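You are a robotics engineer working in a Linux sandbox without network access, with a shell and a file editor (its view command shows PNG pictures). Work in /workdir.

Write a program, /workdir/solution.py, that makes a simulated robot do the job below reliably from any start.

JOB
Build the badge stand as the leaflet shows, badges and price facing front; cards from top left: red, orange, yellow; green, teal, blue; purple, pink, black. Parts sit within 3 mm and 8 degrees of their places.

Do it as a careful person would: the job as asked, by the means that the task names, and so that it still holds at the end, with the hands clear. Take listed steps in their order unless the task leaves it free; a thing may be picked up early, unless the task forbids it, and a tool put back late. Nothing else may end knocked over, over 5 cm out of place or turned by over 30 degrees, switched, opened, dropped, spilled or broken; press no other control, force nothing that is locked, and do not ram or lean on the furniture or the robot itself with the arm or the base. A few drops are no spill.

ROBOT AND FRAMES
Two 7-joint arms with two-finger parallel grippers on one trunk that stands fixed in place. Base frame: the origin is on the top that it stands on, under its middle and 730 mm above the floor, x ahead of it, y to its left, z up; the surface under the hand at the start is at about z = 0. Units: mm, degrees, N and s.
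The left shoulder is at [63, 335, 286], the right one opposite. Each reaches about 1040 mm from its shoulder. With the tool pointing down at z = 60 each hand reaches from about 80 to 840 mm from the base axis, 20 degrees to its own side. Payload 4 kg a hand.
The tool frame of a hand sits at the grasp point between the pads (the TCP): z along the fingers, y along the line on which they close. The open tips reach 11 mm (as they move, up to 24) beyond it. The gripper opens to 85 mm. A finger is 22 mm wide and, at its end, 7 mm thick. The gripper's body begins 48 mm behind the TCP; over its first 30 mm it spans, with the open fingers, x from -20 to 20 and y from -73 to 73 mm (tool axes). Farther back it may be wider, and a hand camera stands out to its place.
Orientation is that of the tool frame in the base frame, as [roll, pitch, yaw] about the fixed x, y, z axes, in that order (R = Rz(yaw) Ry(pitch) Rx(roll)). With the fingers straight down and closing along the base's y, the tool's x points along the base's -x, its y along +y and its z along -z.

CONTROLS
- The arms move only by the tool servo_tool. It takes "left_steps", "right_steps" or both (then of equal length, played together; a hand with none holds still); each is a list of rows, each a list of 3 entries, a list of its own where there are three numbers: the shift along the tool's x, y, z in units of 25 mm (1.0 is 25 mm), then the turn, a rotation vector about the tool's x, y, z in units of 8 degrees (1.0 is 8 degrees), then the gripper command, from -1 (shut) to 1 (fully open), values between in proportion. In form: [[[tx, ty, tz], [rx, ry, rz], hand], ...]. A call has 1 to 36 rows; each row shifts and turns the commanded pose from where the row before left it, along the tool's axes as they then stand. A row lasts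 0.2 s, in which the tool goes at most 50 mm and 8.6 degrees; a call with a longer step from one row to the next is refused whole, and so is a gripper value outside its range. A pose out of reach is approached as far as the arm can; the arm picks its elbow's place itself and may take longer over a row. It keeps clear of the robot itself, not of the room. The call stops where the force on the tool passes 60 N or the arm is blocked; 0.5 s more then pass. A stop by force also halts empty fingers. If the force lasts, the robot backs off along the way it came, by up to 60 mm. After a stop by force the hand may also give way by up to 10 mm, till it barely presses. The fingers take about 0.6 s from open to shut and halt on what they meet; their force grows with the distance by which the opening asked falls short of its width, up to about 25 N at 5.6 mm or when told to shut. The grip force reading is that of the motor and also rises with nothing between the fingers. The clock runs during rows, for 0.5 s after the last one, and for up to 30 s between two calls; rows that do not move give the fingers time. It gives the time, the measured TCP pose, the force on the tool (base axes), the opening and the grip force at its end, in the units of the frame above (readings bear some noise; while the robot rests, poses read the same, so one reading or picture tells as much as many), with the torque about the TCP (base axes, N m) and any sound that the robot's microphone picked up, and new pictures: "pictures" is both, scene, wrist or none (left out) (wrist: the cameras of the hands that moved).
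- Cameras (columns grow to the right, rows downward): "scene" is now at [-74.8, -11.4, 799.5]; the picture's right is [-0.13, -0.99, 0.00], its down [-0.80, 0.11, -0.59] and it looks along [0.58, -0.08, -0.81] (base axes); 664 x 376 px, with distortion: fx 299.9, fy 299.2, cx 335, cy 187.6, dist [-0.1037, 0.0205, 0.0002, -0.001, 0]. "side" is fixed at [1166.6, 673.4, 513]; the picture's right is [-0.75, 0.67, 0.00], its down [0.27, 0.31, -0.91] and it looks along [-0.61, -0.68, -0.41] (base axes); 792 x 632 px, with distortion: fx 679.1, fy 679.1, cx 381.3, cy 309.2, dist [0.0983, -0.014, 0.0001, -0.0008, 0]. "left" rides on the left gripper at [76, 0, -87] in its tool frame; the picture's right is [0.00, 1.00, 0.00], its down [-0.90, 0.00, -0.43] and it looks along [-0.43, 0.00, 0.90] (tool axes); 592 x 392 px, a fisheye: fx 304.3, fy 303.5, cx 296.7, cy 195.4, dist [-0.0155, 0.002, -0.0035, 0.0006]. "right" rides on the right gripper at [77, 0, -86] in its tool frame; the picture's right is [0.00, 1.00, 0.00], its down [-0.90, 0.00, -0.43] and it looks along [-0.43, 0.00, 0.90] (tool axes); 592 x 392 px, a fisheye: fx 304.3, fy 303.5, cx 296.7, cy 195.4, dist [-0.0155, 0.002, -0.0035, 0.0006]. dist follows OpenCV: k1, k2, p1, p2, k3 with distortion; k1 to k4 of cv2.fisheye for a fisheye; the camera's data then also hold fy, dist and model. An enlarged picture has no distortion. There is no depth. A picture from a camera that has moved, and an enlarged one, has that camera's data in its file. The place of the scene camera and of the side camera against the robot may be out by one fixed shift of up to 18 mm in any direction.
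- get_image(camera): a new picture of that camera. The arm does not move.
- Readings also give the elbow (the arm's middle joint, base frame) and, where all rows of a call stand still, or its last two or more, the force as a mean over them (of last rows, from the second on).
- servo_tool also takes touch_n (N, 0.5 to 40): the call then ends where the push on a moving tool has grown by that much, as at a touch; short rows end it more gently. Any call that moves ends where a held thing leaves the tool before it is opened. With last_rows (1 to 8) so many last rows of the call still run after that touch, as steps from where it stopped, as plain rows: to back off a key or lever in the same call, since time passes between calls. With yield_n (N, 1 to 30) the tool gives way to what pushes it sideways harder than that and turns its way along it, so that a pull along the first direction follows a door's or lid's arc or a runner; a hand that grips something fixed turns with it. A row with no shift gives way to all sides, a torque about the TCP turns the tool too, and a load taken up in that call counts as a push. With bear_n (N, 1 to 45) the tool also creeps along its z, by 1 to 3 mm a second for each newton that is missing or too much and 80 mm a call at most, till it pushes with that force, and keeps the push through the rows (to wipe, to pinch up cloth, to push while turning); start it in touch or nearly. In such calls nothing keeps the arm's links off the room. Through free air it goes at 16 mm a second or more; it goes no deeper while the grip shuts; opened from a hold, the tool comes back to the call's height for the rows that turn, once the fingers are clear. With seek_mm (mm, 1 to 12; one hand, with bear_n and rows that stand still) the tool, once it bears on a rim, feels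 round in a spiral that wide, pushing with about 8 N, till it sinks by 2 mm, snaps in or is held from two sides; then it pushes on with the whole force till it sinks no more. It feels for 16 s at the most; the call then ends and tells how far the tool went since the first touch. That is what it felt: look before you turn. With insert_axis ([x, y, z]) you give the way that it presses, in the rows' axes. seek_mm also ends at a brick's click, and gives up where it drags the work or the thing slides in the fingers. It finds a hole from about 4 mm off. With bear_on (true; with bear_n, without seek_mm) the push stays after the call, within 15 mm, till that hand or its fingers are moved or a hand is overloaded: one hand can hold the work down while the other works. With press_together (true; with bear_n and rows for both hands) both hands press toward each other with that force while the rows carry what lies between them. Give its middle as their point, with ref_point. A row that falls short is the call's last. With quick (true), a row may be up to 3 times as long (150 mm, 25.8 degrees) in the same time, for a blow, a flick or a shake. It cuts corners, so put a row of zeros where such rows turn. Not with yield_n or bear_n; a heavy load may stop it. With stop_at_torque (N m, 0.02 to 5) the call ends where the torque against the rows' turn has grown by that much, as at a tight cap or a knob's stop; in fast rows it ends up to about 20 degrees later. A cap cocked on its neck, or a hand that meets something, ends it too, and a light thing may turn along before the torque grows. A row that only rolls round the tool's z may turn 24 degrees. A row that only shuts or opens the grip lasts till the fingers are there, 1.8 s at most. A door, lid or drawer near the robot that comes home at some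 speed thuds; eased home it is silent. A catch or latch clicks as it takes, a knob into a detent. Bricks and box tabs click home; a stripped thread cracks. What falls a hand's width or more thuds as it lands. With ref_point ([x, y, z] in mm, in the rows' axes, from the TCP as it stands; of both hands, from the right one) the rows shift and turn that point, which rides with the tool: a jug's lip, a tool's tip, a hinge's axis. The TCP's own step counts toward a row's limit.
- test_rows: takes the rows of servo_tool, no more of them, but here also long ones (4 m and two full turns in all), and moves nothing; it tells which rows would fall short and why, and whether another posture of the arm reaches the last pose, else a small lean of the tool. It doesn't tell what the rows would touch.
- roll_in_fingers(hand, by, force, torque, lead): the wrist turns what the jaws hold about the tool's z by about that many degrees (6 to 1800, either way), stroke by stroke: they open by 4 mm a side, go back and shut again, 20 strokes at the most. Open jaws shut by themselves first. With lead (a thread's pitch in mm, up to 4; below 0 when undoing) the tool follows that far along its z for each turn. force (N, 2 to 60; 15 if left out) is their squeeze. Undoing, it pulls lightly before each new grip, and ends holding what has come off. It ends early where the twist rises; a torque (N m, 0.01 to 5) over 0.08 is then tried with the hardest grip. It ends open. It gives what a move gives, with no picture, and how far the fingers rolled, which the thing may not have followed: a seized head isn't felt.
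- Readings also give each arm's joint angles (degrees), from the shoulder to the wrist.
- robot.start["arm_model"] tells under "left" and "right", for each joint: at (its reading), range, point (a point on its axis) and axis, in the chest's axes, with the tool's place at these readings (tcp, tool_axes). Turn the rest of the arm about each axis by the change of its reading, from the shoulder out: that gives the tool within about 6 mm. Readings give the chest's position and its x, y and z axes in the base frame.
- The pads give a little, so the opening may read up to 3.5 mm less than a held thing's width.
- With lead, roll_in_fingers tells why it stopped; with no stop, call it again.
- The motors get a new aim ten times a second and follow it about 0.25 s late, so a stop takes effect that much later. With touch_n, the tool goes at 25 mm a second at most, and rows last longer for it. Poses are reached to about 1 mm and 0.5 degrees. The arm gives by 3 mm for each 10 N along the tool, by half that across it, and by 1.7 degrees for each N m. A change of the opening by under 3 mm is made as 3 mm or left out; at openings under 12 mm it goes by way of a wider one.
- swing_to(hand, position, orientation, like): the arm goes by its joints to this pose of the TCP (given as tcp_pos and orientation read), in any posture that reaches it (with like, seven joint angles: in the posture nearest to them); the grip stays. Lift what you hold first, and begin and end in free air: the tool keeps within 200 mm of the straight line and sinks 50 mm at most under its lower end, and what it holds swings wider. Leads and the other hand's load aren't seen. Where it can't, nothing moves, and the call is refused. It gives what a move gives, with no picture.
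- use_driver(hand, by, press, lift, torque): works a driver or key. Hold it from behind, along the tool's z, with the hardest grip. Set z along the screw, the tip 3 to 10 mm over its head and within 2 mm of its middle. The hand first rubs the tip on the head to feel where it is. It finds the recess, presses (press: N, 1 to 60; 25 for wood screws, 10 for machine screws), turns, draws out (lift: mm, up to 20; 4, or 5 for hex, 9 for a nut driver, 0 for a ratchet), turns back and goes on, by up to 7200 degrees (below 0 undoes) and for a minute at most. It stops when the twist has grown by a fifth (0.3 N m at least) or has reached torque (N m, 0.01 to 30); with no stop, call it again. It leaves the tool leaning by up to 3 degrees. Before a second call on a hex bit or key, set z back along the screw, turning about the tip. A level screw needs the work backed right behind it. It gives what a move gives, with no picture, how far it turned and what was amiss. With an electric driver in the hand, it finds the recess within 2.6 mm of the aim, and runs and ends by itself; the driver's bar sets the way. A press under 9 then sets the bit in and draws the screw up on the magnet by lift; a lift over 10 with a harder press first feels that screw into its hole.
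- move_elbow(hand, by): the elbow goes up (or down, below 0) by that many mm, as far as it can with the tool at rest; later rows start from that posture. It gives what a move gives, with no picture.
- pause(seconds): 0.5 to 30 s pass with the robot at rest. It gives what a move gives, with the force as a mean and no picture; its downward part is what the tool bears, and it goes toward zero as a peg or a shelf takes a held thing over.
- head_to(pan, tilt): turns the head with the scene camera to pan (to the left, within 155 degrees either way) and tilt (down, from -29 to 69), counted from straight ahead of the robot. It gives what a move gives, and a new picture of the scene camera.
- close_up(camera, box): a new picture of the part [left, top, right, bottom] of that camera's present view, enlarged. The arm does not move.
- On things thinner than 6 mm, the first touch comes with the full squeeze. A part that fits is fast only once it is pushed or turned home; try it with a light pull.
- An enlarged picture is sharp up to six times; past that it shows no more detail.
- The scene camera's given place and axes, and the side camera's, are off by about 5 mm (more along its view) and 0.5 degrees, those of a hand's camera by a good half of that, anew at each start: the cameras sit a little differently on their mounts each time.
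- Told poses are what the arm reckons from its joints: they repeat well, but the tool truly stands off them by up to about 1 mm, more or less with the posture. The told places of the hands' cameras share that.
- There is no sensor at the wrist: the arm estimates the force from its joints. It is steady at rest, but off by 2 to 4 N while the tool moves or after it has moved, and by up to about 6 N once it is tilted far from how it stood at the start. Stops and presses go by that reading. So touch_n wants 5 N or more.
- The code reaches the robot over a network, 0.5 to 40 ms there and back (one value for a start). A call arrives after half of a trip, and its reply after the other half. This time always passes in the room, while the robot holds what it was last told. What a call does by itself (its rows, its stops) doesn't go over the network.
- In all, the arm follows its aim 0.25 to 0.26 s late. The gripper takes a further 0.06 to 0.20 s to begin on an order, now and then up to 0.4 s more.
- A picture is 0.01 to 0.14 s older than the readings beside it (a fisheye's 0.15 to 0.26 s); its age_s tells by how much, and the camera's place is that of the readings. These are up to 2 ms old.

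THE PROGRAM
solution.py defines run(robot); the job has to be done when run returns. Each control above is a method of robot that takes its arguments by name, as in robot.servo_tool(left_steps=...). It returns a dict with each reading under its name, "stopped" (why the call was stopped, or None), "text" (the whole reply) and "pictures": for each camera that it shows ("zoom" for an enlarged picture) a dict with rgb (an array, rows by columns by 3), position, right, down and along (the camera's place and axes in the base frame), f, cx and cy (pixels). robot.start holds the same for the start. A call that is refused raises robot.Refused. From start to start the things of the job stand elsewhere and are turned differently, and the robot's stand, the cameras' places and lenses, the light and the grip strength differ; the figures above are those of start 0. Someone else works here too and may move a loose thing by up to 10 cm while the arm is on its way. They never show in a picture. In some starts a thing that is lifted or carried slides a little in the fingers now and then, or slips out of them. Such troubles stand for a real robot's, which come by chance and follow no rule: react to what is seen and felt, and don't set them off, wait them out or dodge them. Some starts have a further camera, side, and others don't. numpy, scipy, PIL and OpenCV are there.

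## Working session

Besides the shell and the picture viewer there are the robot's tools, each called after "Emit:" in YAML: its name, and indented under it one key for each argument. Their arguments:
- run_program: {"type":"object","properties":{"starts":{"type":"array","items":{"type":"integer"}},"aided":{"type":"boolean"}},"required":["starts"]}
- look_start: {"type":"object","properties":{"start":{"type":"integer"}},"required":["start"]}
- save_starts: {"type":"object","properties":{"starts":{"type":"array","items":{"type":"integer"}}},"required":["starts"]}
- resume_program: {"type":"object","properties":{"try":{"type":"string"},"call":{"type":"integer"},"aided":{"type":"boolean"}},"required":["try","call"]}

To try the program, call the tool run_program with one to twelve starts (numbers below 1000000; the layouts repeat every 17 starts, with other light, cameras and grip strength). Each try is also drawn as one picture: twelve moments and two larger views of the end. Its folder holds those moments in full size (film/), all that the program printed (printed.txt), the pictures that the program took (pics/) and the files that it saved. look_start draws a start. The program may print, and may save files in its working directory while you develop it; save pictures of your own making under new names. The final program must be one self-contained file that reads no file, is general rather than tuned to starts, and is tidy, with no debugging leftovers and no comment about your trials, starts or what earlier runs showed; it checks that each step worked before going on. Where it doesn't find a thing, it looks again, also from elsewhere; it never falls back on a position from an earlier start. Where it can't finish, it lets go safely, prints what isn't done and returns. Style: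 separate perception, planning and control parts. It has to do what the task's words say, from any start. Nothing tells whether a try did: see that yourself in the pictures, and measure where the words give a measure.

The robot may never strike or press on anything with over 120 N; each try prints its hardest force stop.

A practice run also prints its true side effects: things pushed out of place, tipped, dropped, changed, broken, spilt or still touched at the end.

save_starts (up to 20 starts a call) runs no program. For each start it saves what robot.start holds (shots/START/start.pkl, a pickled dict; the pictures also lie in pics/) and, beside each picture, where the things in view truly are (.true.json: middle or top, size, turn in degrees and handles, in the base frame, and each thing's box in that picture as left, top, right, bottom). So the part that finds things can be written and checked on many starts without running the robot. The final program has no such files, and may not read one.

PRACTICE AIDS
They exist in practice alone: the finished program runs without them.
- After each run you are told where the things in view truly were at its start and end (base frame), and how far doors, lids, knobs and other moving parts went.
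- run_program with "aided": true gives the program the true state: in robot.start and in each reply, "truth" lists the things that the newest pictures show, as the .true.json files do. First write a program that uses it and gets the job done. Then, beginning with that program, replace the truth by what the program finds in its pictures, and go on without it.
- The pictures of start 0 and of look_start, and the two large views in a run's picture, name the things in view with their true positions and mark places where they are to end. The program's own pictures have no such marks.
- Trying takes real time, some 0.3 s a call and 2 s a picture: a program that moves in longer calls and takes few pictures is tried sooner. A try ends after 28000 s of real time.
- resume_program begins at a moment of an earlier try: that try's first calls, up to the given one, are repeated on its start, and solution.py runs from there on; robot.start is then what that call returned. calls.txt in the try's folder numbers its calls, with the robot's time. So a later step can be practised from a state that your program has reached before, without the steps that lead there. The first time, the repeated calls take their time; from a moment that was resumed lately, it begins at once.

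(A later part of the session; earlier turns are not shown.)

```bash
cd /workdir && ls && wc -l src/* dev/* 2>/dev/null | tail -60 && cat src/a_geom.py src/b_shape.py
```

```text
dev
pics
runs
shots
solution.py
src
src_014
src_v1
start0
   114 src/a_geom.py
   234 src/b2_parts.py
   159 src/b_shape.py
   102 src/c2_search.py
   211 src/c3_find.py
   222 src/c_fit.py
    96 src/d_kin.py
   350 src/e_plan.py
   165 src/f_control.py
   331 src/g_job.py
     6 dev/build.sh
    88 dev/dims.py
    39 dev/dims2.py
    22 dev/e1.py
    18 dev/e2.py
    50 dev/e3.py
    20 dev/e4.py
     9 dev/ed.py
    34 dev/lib0.py
    46 dev/lib1.py
    11 dev/mont.py
    20 dev/refit.py
    10 dev/stat.py
    24 dev/t_find.py
    36 dev/t_find2.py
    16 dev/t_find3.py
    16 dev/t_hold.py
    22 dev/t_leaf.py
    49 dev/t_plan.py
     9 dev/t_x.py
     3 dev/tr.sh
   128 dev/trace.py
    16 dev/viz.py
    35 dev/x_cheek.py
    21 dev/x_edge.py
    39 dev/x_grip.py
  2771 total
import contextlib
import copy
import functools
import itertools
import math

import cv2
import numpy as np
import scipy.fft
from scipy import ndimage
from scipy.linalg import block_diag
from scipy.optimize import linear_sum_assignment
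from scipy.spatial.transform import Rotation

# ============================================================================
# Geometry.  A pose is a 4 x 4 matrix; lengths are in mm, angles in degrees.
# ============================================================================

X, Y, Z = np.eye(3)
HANDS = ("left", "right")


def vec(*values):
    return np.array(values, float)


def unit(v):
    v = np.asarray(v, float)
    return v / np.maximum(np.linalg.norm(v, axis=-1, keepdims=True), 1e-12)


def pose(rot=None, at=(0, 0, 0)):
    T = np.eye(4)
    if rot is not None:
        T[:3, :3] = rot
    T[:3, 3] = at
    return T


def shift(x=0.0, y=0.0, z=0.0):
    return pose(at=(x, y, z))


def turn(axis, degrees):
    return pose(Rotation.from_rotvec(np.radians(degrees) * unit(axis)).as_matrix())


def inv(T):
    return pose(T[:3, :3].T, -T[:3, :3].T @ T[:3, 3])


def apply(T, points):
    return np.asarray(points, float) @ T[:3, :3].T + T[:3, 3]


def rotvec(R):
    return np.degrees(Rotation.from_matrix(R[:3, :3]).as_rotvec())


def twist(step):
    """The small motion (x, y, z, rx, ry, rz) as a pose."""
    return pose(Rotation.from_rotvec(np.radians(step[3:])).as_matrix(), step[:3])


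def untwist(T):
    return np.concatenate([T[:3, 3], rotvec(T)])


def gap(A, B):
    """Distance and angle between two poses."""
    d = untwist(inv(A) @ B)
    return np.linalg.norm(d[:3]), np.linalg.norm(d[3:])


def blend(A, B, s):
    return A @ twist(untwist(inv(A) @ B) * s)


def raised(T, by):
    return shift(z=by) @ T


def at_height(T, z):
    return raised(T, z - T[2, 3])


def upright(x, y, z, yaw):
    return shift(x, y, z) @ turn(Z, yaw)


def yaw_of(T):
    return math.degrees(math.atan2(T[1, 0], T[0, 0]))


def tilt_of(T):
    return math.degrees(math.acos(np.clip(T[2, 2], -1, 1)))


def levelled(T):
    return upright(*T[:3, 3], yaw_of(T))


def spanning(a, b):
    """The pose midway between two points, with x from one to the other and z up."""
    along = unit(b - a)
    side = unit(np.cross(Z, along))
    return pose(np.array([along, side, np.cross(along, side)]).T, (a + b) / 2)


def tool_down(heading, lean=0.0):
    """Fingers down, the hand camera facing `heading`; `lean` swings the fingers that way."""
    return turn(Z, heading) @ turn(Y, -lean) @ pose(np.diag([-1.0, 1.0, -1.0]))


# ============================================================================
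# Shapes: the edges that a camera can measure and the boxes that fill the room.
# ============================================================================


class Shape:
    """Edges cut into short probes, each with its two faces, plus solid boxes."""

    PROBE = 6.0
    WIDE = 50.0

    def __init__(self):
        self.rows = []
        self.boxes = []
        self.table = None

    def edge(self, a, b, face1, face2, widths=(WIDE, WIDE), dark=(0, 0, 0), trim=0.8):
        """An edge between two faces of the given widths; `dark` points to its darker side."""
        a, b = np.asarray(a, float), np.asarray(b, float)
        length = np.linalg.norm(b - a)
        trim = min(trim / length, 0.25)
        cuts = np.linspace(trim, 1 - trim, max(1, int(length / self.PROBE + 0.37)) + 1)
        for s, t in zip(cuts, cuts[1:]):
            self.rows.append(np.concatenate([a + s * (b - a), a + t * (b - a), face1, face2, dark, widths]))

    def solid(self, low, high):
        low, high = np.asarray(low, float), np.asarray(high, float)
        self.boxes.append(((low + high) / 2, np.abs(high - low) / 2))

    def plate(self, outline, thickness, foot=True):
        """A plate along x and z; the outline (x, z) runs anticlockwise from the foot's left end."""
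        corners = [vec(x, 0, z) for x, z in outline]
        sides = list(zip(corners, corners[1:] + corners[:1]))
        normals = [np.cross(unit(b - a), -Y) for a, b in sides]
        lengths = [np.linalg.norm(b - a) for a, b in sides]
        half = Y * thickness / 2
        for i, (a, b) in enumerate(sides):
            if lengths[i] > 2 and (foot or i > 0):
                for s in (-1, 1):
                    self.edge(a + s * half, b + s * half, normals[i], s * Y, (thickness, self.WIDE))
            if normals[i - 1] @ (b - a) < 0 and (foot or i > 1):
                self.edge(a - half, a + half, normals[i - 1], normals[i], (lengths[i - 1], lengths[i]))

    def frame(self, centre, u, v, face):
        """The four edges of a dark opening, or of a print, with half sides u and v."""
        for side, run in ((u, v), (-u, v), (v, u), (-v, u)):
            yield centre + side - run, centre + side + run, face, -unit(side)

    def slot(self, centre, u, v):
        for a, b, face, inward in self.frame(centre, u, v, Z):
            self.edge(a, b, face, face, dark=inward, trim=0.5)

    def ring(self, centre, radius, face, hole=False, count=12):
        for angle in np.arange(count) * 2 * math.pi / count:
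            out = vec(math.cos(angle), math.sin(angle), 0)
            run = np.cross(Z, out) * radius * 0.2
            mid = centre + out * radius * 0.994
            self.edge(mid - run, mid + run, face, face, dark=-out * hole, trim=0)

    def probes(self, eye):
        """Rows of (start, end, face 1, face 2, dark side, face widths) for an eye in this frame."""
        if self.table is None:
            self.table = np.array(self.rows)
        return self.table

    def landmarks(self):
        """The probes that lie the same from wherever they are seen."""
        return self.probes(None)

    def solids(self):
        return np.array([box[0] for box in self.boxes]), np.array([box[1] for box in self.boxes])

    def corners(self):
        signs = np.array(list(itertools.product((-1, 1), repeat=3)))
        return np.vstack([centre + signs * half for centre, half in self.boxes])


class Rod(Shape):
    """A chamfered round post, whose outline depends on where it is seen from."""

    def __init__(self, radius, length, chamfer):
        super().__init__()
        self.radius, self.length, self.chamfer = radius, length, chamfer
        self.solid((-radius, -radius, 0), (radius, radius, length))

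    def probes(self, eye):
        seen = Shape()
        near = unit(vec(eye[0], eye[1], 0))
        side = np.cross(Z, near)
        grazing = self.radius / max(math.hypot(eye[0], eye[1]), self.radius * 1.01)
        for s in (-1, 1):
            out = self.radius * (grazing * near + s * math.sqrt(1 - grazing ** 2) * side)
            seen.edge(out + Z * 2 * self.chamfer, out + Z * (self.length - 2 * self.chamfer), near, near)
        for end, outward in ((Z * self.length, Z), (Z * 0, -Z)):
            facing = unit(eye - end) @ outward
            if facing > 0.15:
                seen.ring(end, self.radius - self.chamfer, outward)
                continue
            for angle in np.radians([-50, -25, 0, 25, 50]):
                out = math.cos(angle) * near + math.sin(angle) * side
                mid = end + out * self.radius - self.chamfer * (outward if facing < -0.7 else out)
                run = np.cross(Z, out) * 0.8
                seen.edge(mid - run, mid + run, out, out, trim=0)
        return seen.probes(eye)

    def landmarks(self):
        top = Shape()
        top.ring(Z * self.length, self.radius - self.chamfer / 2, Z)
        return top.landmarks()


class Body:
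    """A thing with a shape and a believed pose."""

    def __init__(self, name, shape, at):
        self.name, self.shape, self.pose = name, shape, at

    def moved(self, to):
        return Body(self.name, self.shape, to)

    def corners(self):
        return apply(self.pose, self.shape.corners)

    def bounds(self):
        corners = self.corners()
        return corners.min(0), corners.max(0)


def separation(a, b):
    """A lower bound of the distance between two bodies; negative where they overlap."""
    T = inv(a.pose) @ b.pose
    R = T[:3, :3]
    crossed = np.cross(np.eye(3)[:, None], R.T[None]).reshape(9, 3)
    axes = np.vstack([np.eye(3), R.T, unit(crossed[np.linalg.norm(crossed, axis=1) > 0.05])])
    (ca, ha), (cb, hb) = a.shape.solids, b.shape.solids
    apart = np.abs((ca @ axes.T)[:, None] - (apply(T, cb) @ axes.T)[None])
    return (apart - (ha @ np.abs(axes.T))[:, None] - (hb @ np.abs(axes @ R).T)[None]).max(-1).min()


def clearance(movers, obstacles, enough=40.0):
    """The least separation between the two groups, or `enough` if they are at least that far apart."""
    least = enough
    for a in movers:
        low, high = a.bounds()
        for b in obstacles:
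            other_low, other_high = b.bounds()
            if max((low - other_high).max(), (other_low - high).max()) < least:
                least = min(least, separation(a, b))
    return least


def block(low, high):
    shape = Shape()
    shape.solid(low, high)
    return shape
```

```bash
cd /workdir && cat src/b2_parts.py src/c_fit.py
```

```text
# ============================================================================
# The kit.  A part's origin is the middle of its foot, x runs along it, z is up,
# and a printed front faces -y.  The base's origin is the middle of its top and
# its x points to the stand's front.
# ============================================================================

MAT_TOP = 9.0
BASE_SIZE = (178.0, 250.0, 20.0)
CHEEK_SLOT = (-9.0, 98.0)
SLATE_SLOT = 76.0
CHEEK_STEPS = ((46.0, 35.0), (0.0, 65.0), (-46.0, 95.0))
CHEEK_NOTCH = (23.5, 6.0)
RAIL_SIZE = (256.0, 22.0, 22.0)
RAIL_NOTCH = (7.0, 5.0)
CARD_PITCH = 62.0
CARD_LEAN = 2.0
POST_HOLE = 114.0
POST_LENGTH = 104.0
HEADER_HEIGHT = 42.0
CARD_ROWS = (("red", "orange", "yellow"), ("green", "teal", "blue"), ("purple", "pink", "black"))


def base_shape():
    shape = Shape()
    a, b, depth = BASE_SIZE[0] / 2, BASE_SIZE[1] / 2, BASE_SIZE[2]
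    shape.plate([(-a, -depth), (a, -depth), (a, 0), (-a, 0)], 2 * b, foot=False)
    shape.solid((-a, -b, -depth), (a, b, 0))
    for side in (-1, 1):
        shape.slot(vec(CHEEK_SLOT[0], side * CHEEK_SLOT[1], 0), X * 70.6, Y * 3.2)
    shape.slot(vec(SLATE_SLOT, 0, 0), X * 1.7, Y * 35.5)
    return shape


def cheek_shape():
    shape = Shape()
    outline, risers = [(-70, 0), (70, 0)], (70, 23, -23, -70)
    for (x, top), front, back in zip(CHEEK_STEPS, risers, risers[1:]):
        near, far, floor = x + CHEEK_NOTCH[0] / 2, x - CHEEK_NOTCH[0] / 2, top - CHEEK_NOTCH[1]
        outline += [(front, top), (near, top), (near, floor), (far, floor), (far, top), (back, top)]
        shape.solid((front, -3, 0), (-70, 3, floor))
        shape.solid((front, -3, 0), (near, 3, top))
        shape.solid((far, -3, 0), (back, 3, top))
    shape.plate(outline, 6.0)
    return shape


def bar_shape(height, notches=()):
    shape = Shape()
    a, b = RAIL_SIZE[0] / 2, RAIL_SIZE[1] / 2
    half, depth = RAIL_NOTCH[0] / 2, RAIL_NOTCH[1]
    cuts = [corner for x in notches for corner in ((x - half, 0), (x - half, depth), (x + half, depth), (x + half, 0))]
    shape.plate([(-a, 0), *cuts, (a, 0), (a, height), (-a, height)], 2 * b + 0.15)
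    shape.solid((-a, -b, 0), (a, b, height))
    return shape


def rail_shape(drilled):
    top = RAIL_SIZE[2]
    shape = bar_shape(top, (-CHEEK_SLOT[1], CHEEK_SLOT[1]))
    for x in (-CARD_PITCH, 0, CARD_PITCH):
        shape.slot(vec(x, 0, top), X * 28.5, Y * 1.1)
    for x in (-POST_HOLE, POST_HOLE) if drilled else ():
        shape.ring(vec(x, 0, top), 6.1, Z, hole=True)
    return shape


def header_shape():
    shape = bar_shape(HEADER_HEIGHT)
    for side in (-1, 1):
        shape.ring(vec(side * POST_HOLE, 0, 0), 6.1, -Z, hole=True)
        for a, b, face, inward in shape.frame(vec(0, side * 11.1, 21), X * 120, Z * 17, side * Y):
            shape.edge(a, b, face, face, dark=inward)
    return shape


def sheet_shape(width, thickness, height):
    shape = Shape()
    a, cut = width / 2, 1.5
    shape.plate([(cut - a, 0), (a - cut, 0), (a, cut), (a, height), (-a, height), (-a, cut)], thickness)
    shape.solid((-a, -thickness / 2, 0), (a, thickness / 2, height))
    return shape


def card_shape():
    shape = sheet_shape(56.0, 1.5, 70.0)
    for a, b, face, _ in shape.frame(vec(0, -0.9, 35.9), X * 25.25, Z * 23.3, -Y):
        shape.edge(a, b, face, face)
    shape.solid((-18, -7, 26), (18, 0, 46))
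    shape.solid((-12, -7, 17), (12, 0, 55))
    return shape


def holder_shape(length, width, height):
    shape = Shape()
    a = length / 2
    shape.plate([(-a, 0), (a, 0), (a, height), (-a, height)], width, foot=False)
    shape.solid((-a, -width / 2, 0), (a, width / 2, height))
    return shape


def leaflet_shape():
    shape = Shape()
    shape.plate([(-210, 0), (210, 0), (210, 297), (-210, 297)], 1.0)
    shape.solid((-210, 0, 0), (210, 3, 297))
    return shape


class Kind:
    """A sort of part: its shape, the holder it waits in, and how it is gripped and seated.

    pinches  grips from above that leave the foot free: (x, lowest z of the pads, closing axis, width)
    clasps   grips for a part that lies anyhow: (middle, closing axis, width)
    depth    how far it sinks into its place
    turns    the ways round that it fits there
    heel     how far it is tipped to enter with one corner first
    play     how far it may stray in its place, along and about its axes
    slump    how far it tips forward there once it is let go
    flips    other ways to lie that have the same outline: (axis, angle)
    printed  the band of heights where its front is printed
    """

    def __init__(self, name, shape, pinches=(), clasps=(), depth=11.0, turns=(0,), heel=0.0, holder=None,
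                 play=(1.0, 1.0, 0.8, 1.5, 0.3, 0.8), slump=0.0, flips=(), printed=None):
        self.name, self.shape, self.pinches, self.clasps, self.holder = name, shape, pinches, clasps, holder
        self.depth, self.turns, self.heel, self.play, self.slump = depth, turns, heel, np.array(play), slump
        self.printed = printed
        self.height = shape.corners[:, 2].max()
        self.middle = Z * self.height / 2
        self.flips = [shift(*self.middle) @ turn(axis, angle) @ shift(*-self.middle) for axis, angle in flips]
        self.foot = np.outer((-1, 1), X * (0 if isinstance(shape, Rod) else shape.corners[:, 0].max()))
        self.landmarks = np.vstack([s.landmarks() for s in (shape, holder) if s])


def bar_kind(name, shape, height, lows, depth, rolls):
    places = (0, -20, 20, -45, 45, -66, 66, -76, 76)
    pinches = [(x, low, Y, RAIL_SIZE[1]) for low in lows for x in places]
    clasps = [((x, 0, height / 2), axis, width) for x in (*places, -112, 112)
              for axis, width in ((Y, RAIL_SIZE[1]), (Z, height))]
    return Kind(name, shape, pinches, clasps, depth, (0, 180),
                play=(1.0, 1.0, 0.8, 0.4, 0.15, 0.3), flips=[(X, roll) for roll in rolls])


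HALF_TURNS = ((X, 180), (Y, 180), (Z, 180))
BASE = Kind("base", base_shape(), play=(0.9, 0.9, 0.7, 0.06, 0.06, 0.1))
LEAFLET = Kind("leaflet", leaflet_shape())
CHEEK = Kind("cheek", cheek_shape(), [(-40, 62, Y, 6), (-52, 62, Y, 6)],
             [((17, 0, 32.5), Z, 65), ((30, 0, 17.5), Z, 35), *(((x, 0, 18), Y, 6) for x in (-52, 0, 52))],
             heel=1.3, holder=holder_shape(80, 26.6, 14), play=(1.0, 1.0, 0.8, 0.6, 0.1, 0.2))
RAIL = bar_kind("plain rail", rail_shape(False), RAIL_SIZE[2], (4, 11), 11.0, (90, 180, 270))
DRILLED = bar_kind("drilled rail", rail_shape(True), RAIL_SIZE[2], (4, 11), 11.0, (90, 180, 270))
HEADER = bar_kind("header", header_shape(), HEADER_HEIGHT, (16, 26), 16.0, (180,))
CARD = Kind("card", card_shape(), [(0, 58.5, Y, 1.5)],
            [*(((0, 0, z), X, 56) for z in (35, 25, 45)), ((0, -2.6, 36), X, 38),
             *(((x, 0, z), Y, 1.5) for x, z in ((0, 5), (-22, 6), (22, 6), (-22, 64), (22, 64)))],
            holder=holder_shape(48, 16.3, 10), play=(0.8, 0.6, 0.8, 2.0, 0.3, 0.6), slump=4.0,
            flips=HALF_TURNS, printed=(30, 63))
POST = Kind("dowel", Rod(6.0, POST_LENGTH, 1.2), [(0, 74, Y, 12)], [((0, 0, z), Y, 12) for z in (45, 25)], 16.0,
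            range(0, 360, 45), holder=Rod(14, 18, 0.3), play=(1.0, 1.0, 0.8, 1.0, 1.0, 0.01))
SLATE = Kind("price slate", sheet_shape(70.0, 3.0, 32.0), [(0, 14, X, 70)],
             [*(((x, 0, 16), Z, 32) for x in (0, -12, 12)), ((0, 0, 16), Y, 3)], 9.0,
             heel=1.6, holder=holder_shape(48, 15.8, 12), flips=HALF_TURNS, printed=(17, 27))
KIT = {HEADER: 1, RAIL: 2, DRILLED: 1, CHEEK: 2, POST: 2, CARD: 9, SLATE: 1}


class Part(Body):
    """A part of the kit, with the holder that it came in, if it has one.

    `anchor` is where it was found or built in; later measurements start from there, so they do not drift.
    """

    def __init__(self, kind, at):
        super().__init__(kind.name, kind.shape, at)
        self.kind = kind
        self.holders = [Body("holder", kind.holder, levelled(at))] if kind.holder else []
        self.tint = None
        self.anchor = at

    @property
    def middle(self):
        return apply(self.pose, self.kind.middle)

    @property
    def stands(self):
        """Whether it stands on its foot in a slot or a hole, where the fingers will set it straight."""
        return self.kind.holder is not None and tilt_of(self.pose) < 9

    @property
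    def gripped(self):
        """The pose that it takes between the fingers."""
        return levelled(self.pose) if self.stands else self.pose


# ============================================================================
# The robot's hand, in its tool frame.
# ============================================================================

CAMERA_MOUNT = shift(76.5, 0, -86.2) @ turn(Z, 90) @ turn(X, -25.5)
PAD_HALF = 11.0


def fingertip(opening):
    """How far the tips reach beyond the grasp point."""
    return 24.5 - 57.15 * (1 - math.sqrt(1 - ((opening / 2 - 6) / 57.15) ** 2))


@functools.lru_cache(maxsize=None)
def hand_shape(opening):
    shape = Shape()
    inner, tip, knuckle = opening / 2, fingertip(opening), 64 + opening * 10 / 85
    heights = [tip - 37, tip - 42, *np.linspace(tip - 47, -70, 7)]
    outer = [inner + 22, inner + 29, *np.minimum(np.linspace(inner + 37, knuckle + 8, 6), knuckle)]
    within = np.maximum(np.linspace(inner + 1, 4, 8), 4)
    for s in (-1, 1):
        shape.solid((-PAD_HALF, s * inner, tip - 38), (PAD_HALF, s * (inner + 6.6), tip))
        shape.solid((-9, s * inner, tip - 38), (9, s * (inner + 13.5), tip - 6))
        for i, wide in enumerate((14, 14, 14, 20, 20, 20, 20, 20)):
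            shape.solid((-wide, s * within[i], heights[i + 1]), (wide, s * outer[i], heights[i]))
    shape.solid((-20, -42, -100), (20, 42, -48))
    shape.solid((-39, -39, -145), (39, 39, -100))
    shape.solid((-47, -47, -355), (47, 47, -145))
    shape.solid((-57, -20, -123), (-30, 20, -82))
    shape.solid((62, -16, -116), (100, 16, -82))
    shape.solid((40, -47, -178), (88, 47, -138))
    return shape


def link_body(a, b, radius):
    along = unit(b - a)
    side = unit(np.cross(Z + 0.01 * X, along))
    length = np.linalg.norm(b - a)
    frame = pose(np.array([along, side, np.cross(along, side)]).T, a)
    return Body("arm", block((-radius, -radius, -radius), (length, radius, radius)), frame)


class Picture:
    """One picture with its camera; `pose` has the camera's right, down and along as axes."""

    def __init__(self, data, mount=None, screens=()):
        self.rgb = cv2.GaussianBlur(np.asarray(data["rgb"], np.float32), (0, 0), 0.8)
        self.size = vec(*self.rgb.shape[1::-1])
        axes = Rotation.from_matrix(np.array([data[k] for k in ("right", "down", "along")], float).T)
        self.stance = Body("stance", None, pose(axes.as_matrix(), data["position"]))
        self.mount = mount or Body("mount", None, np.eye(4))
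        self.focal = vec(data["f"], data.get("fy") or data["f"])
        self.centre = vec(data["cx"], data["cy"])
        self.lens = data.get("model")
        self.dist = data.get("dist")
        self.screens = list(screens)

    @property
    def pose(self):
        return self.stance.pose @ self.mount.pose

    def project(self, points):
        p = apply(inv(self.pose), points)
        xy, depth = p[..., :2], p[..., 2:]
        if self.lens == "fisheye":
            r = np.maximum(np.linalg.norm(xy, axis=-1, keepdims=True), 1e-9)
            angle = np.arctan2(r, depth)
            xy = xy / r * angle * np.polyval([*self.dist[::-1], 1], np.minimum(angle, 1.3) ** 2)
        else:
            xy = xy / np.maximum(depth, 1e-3)
            if self.lens:
                r2 = np.minimum((xy ** 2).sum(-1, keepdims=True), 3.0)
                xy = xy * (1 + self.dist[0] * r2 + self.dist[1] * r2 ** 2)
        return xy * self.focal + self.centre - 0.5

    def holds(self, uv, margin=3.0):
        inside = ((uv > margin) & (uv < self.size - 1 - margin)).all(-1)
        if self.lens == "fisheye":
            inside &= np.linalg.norm((uv - self.centre) / self.focal, axis=-1) < 1.0
        return inside

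    def sample(self, uv, image=None):
        flat = uv.reshape(-1, uv.shape[-2], 2).astype(np.float32)
        image = self.rgb if image is None else image
        out = cv2.remap(image, flat, None, cv2.INTER_LINEAR, borderMode=cv2.BORDER_REPLICATE)
        return out.reshape(*uv.shape[:-1], *image.shape[2:])


def hidden(points, eye, body, grow):
    """Which of the points the body hides from the eye."""
    back = inv(body.pose)
    start = apply(back, points)[:, None]
    ray = apply(back, eye) - start
    ray[np.abs(ray) < 1e-6] = 1e-6
    centres, halves = body.shape.solids
    t1, t2 = (centres - halves - grow - start) / ray, (centres + halves + grow - start) / ray
    enter, leave = np.minimum(t1, t2).max(-1), np.maximum(t1, t2).min(-1)
    return ((enter < leave) & (leave > 0) & (leave < 1)).any(1)


class Probes:
    """The pieces of one body's edges that one picture shows."""

    def __init__(self, picture, body, others):
        self.picture, self.body = picture, body
        eye = picture.pose[:3, 3]
        local_eye = apply(inv(body.pose), eye)
        rows = body.shape.probes(local_eye)
        mid = (rows[:, 0:3] + rows[:, 3:6]) / 2
        distance = np.linalg.norm(local_eye - mid, axis=1)
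        facing = (rows[:, 6:12].reshape(-1, 2, 3) * unit(local_eye - mid)[:, None]).sum(-1)
        breadth = facing * rows[:, 15:17] * (picture.focal[0] / distance)[:, None]
        sliver = (facing.min(1) > 0) & (breadth.min(1) < 3.5)
        a, b, mid = (apply(body.pose, p) for p in (rows[:, 0:3], rows[:, 3:6], mid))
        ua, ub = picture.project(a), picture.project(b)
        keep = (facing.max(1) > 0.05) & ~sliver & picture.holds(ua) & picture.holds(ub)
        keep &= np.linalg.norm(ub - ua, axis=1) > 0.25 * np.linalg.norm(b - a, axis=1) * picture.focal[0] / distance
        for other in list(others) + picture.screens:
            if keep.any() and not (other is body and isinstance(body.shape, Rod)):
                ends = hidden(np.vstack([a[keep], b[keep]]), eye, other, -0.2 if other is body else 0.6)
                keep[keep] = ~ends.reshape(2, -1).any(0)
        self.keep, self.mid, self.ends = keep, mid[keep], (ua[keep], ub[keep])
        self.uv = picture.project(self.mid)
        self.normal = unit(ub - ua)[keep][:, ::-1] * vec(-1, 1)
        self.per_mm = picture.focal[0] / distance[keep]
        self.noise = np.hypot(0.6, 0.1 * self.per_mm)
        self.run = unit(rows[keep, 3:6] - rows[keep, 0:3])
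        self.match = np.zeros(keep.sum())
        self.slope = np.stack([((picture.project(self.mid + 0.1 * axis) - self.uv) * self.normal).sum(1) / 0.1
                               for axis in (X, Y, Z)], 1)
        self.dark = np.sign(((rows[keep, 12:15] @ body.pose[:3, :3].T) * self.slope).sum(1))

    def __len__(self):
        return len(self.mid)

    def jacobian(self, frame):
        """Pixels across the edge for each mm and degree that the points move in `frame`."""
        R = frame[:3, :3]
        return np.hstack([self.slope @ R, np.radians(np.cross(self.mid - frame[:3, 3], self.slope)) @ R])

    def steps(self, reach, count):
        """The strongest steps in colour across each probe: their offsets in pixels and strengths (0 to 1)."""
        offsets = np.arange(-math.ceil(reach.max()) - 2, math.ceil(reach.max()) + 3)
        along = np.linspace(0, 1, 7)[None, :, None, None]
        a, b = (e[:, None, None] for e in self.ends)
        uv = a + along * (b - a) + offsets[:, None] * self.normal[:, None, None]
        colour = self.picture.sample(uv).mean(1)
        change = (colour[:, 2:] - colour[:, :-2]) / (colour[:, 1:-1].mean(-1, keepdims=True) + 25)
        plain = np.sqrt((change ** 2).mean(-1))
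        signed = np.maximum(-self.dark[:, None] * change.mean(-1), 0)
        force = np.where(self.dark[:, None] == 0, plain, signed)
        before, here, after = force[:, :-2], force[:, 1:-1], force[:, 2:]
        peak = (here > before) & (here >= after) & (np.abs(offsets[2:-2]) <= reach[:, None])
        where = offsets[2:-2] + 0.5 * (after - before) / np.maximum(2 * here - before - after, 1e-9)
        strength = peak * here ** 2 / (here ** 2 + 0.05 ** 2) * (here > 0.02)
        best = np.argsort(-strength * np.exp(-(offsets[2:-2] / reach[:, None]) ** 2), axis=1)[:, :count]
        return np.take_along_axis(where * peak, best, 1), np.take_along_axis(strength, best, 1)


class Fit:
    """Moves bodies and cameras until the bodies' edges lie on the edges in the pictures.

    `free` maps each frame that may move (a body, a picture's stance, a camera's mount) to how
    unsure it is: six spreads along and about its own axes, or a covariance.  Bodies that are
    not free pin the pictures down; `others` only hide things.
    """

    def __init__(self, pictures, bodies, free, others=(), starts=24):
        self.pictures, self.bodies = pictures, list(bodies)
        self.others = self.bodies + [b for b in others if b not in self.bodies]
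        self.slots = {frame: slice(6 * i, 6 * i + 6) for i, frame in enumerate(free)}
        self.prior = np.zeros((6 * len(free), 6 * len(free)))
        for frame, spread in free.items():
            spread = np.asarray(spread, float)
            self.prior[self.slots[frame], self.slots[frame]] = spread if spread.ndim == 2 else np.diag(spread ** 2)
        self.prior += 1e-8 * np.eye(len(self.prior))
        self.origin = {frame: frame.pose.copy() for frame in free}
        self.sets = []
        for share, count in ((1.0, starts), (0.2, 4), (0.0, 1)):
            self.gather()
            if self.sets:
                self.improve(share, count)

    def gather(self):
        self.sets = [p for picture in self.pictures for body in self.bodies
                     if len(p := Probes(picture, body, self.others))]

    def improve(self, share, starts):
        rows = [self.rows(p) for p in self.sets]
        J = np.vstack(rows)
        doubt = [share * np.sqrt(((r @ self.prior) * r).sum(1)) for r in rows]
        found = [p.steps(np.minimum(2.5 * d + 4, 70), 8 if share else 3) for p, d in zip(self.sets, doubt)]
        where, strength = (np.vstack(part) for part in zip(*found))
        noise = np.concatenate([p.noise for p in self.sets])
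        doubt = np.concatenate(doubt)
        moved = np.concatenate([untwist(inv(self.origin[f]) @ f.pose) for f in self.slots])
        pull = np.linalg.inv(self.prior)
        guesses = np.random.default_rng(0).normal(size=(starts, len(pull))) @ np.linalg.cholesky(self.prior).T
        guesses *= 0.8 * share
        guesses[0] = 0
        best = None
        for step in guesses:
            for heat in (0.5, 0.35, 0.25, 0.17, 0.11, 0.07, 0.04, 0.02, 0, 0, 0):
                width = np.hypot(noise, heat * doubt)
                vote = strength * np.exp(-0.5 * ((where - (J @ step)[:, None]) / (1.3 * width[:, None])) ** 2)
                total = vote.sum(1)
                aim = (vote * where).sum(1) / (total + 1e-9)
                weight = total / (total + 0.3) / width ** 2 / 3
                normal = J.T @ (J * weight[:, None]) + pull
                step = np.linalg.solve(normal, J.T @ (weight * aim) - pull @ moved)
            score = vote.max(1).sum() - 0.5 * (step + moved) @ pull @ (step + moved)
            if best is None or score > best[0]:
                best = score, step, vote.max(1)
        _, step, match = best
        for frame, slot in self.slots.items():
            frame.pose = frame.pose @ twist(step[slot])
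        for probes, part in zip(self.sets, np.split(match, np.cumsum([len(p) for p in self.sets]))):
            probes.match = part

    def rows(self, probes):
        J = np.zeros((len(probes), len(self.prior)))
        picture = probes.picture
        for frame, at, sign in ((probes.body, probes.body.pose, 1), (picture.stance, picture.stance.pose, -1),
                                (picture.mount, picture.pose, -1)):
            if frame in self.slots:
                J[:, self.slots[frame]] = sign * probes.jacobian(at)
        return J

    def shown(self, body):
        return sum(len(p) for p in self.sets if p.body is body)

    def support(self, body, axis=None):
        """The share of the body's edges that the pictures bear out, or of those across one of its axes."""
        found, expected = 1.0, 2.0
        for p in self.sets:
            if p.body is body:
                weight = np.ones(len(p)) if axis is None else np.abs(p.run @ axis) < 0.7
                found, expected = found + weight @ p.match, expected + weight.sum()
        return found / expected

    def grade(self, body):
        """How plainly the body is there, by the worst of its outline, its ends, and its top and foot."""
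        if self.shown(body) < 10:
            return 0.0
        return min(self.support(body), self.support(body, X) + 0.2, self.support(body, Z) + 0.2)

    def merit(self, body):
        """The body's edges that the pictures bear out, set against those that they do not."""
        return sum((p.match - 0.4).sum() for p in self.sets if p.body is body)


def forecast(view, bodies, others, stance_doubt, spots):
    """What a picture that is not taken yet would tell about the bodies' poses, from their edges near the spots."""
    rows = []
    for i, body in enumerate(bodies):
        probes = Probes(view, body, [*bodies, *others])
        J = np.zeros((len(probes), 6 * len(bodies) + 6))
        J[:, 6 * i:6 * i + 6], J[:, -6:] = probes.jacobian(body.pose), -probes.jacobian(view.pose) * stance_doubt
        near = (np.linalg.norm(probes.mid[:, None] - spots, axis=-1) < 80).any(1)
        rows.append((J / np.maximum(probes.noise, 0.3 * probes.per_mm)[:, None])[near] / math.sqrt(3))
    A, B = np.hsplit(np.vstack(rows), [-6])
    return A.T @ A - A.T @ B @ np.linalg.solve(B.T @ B + np.eye(6), B.T @ A)
```

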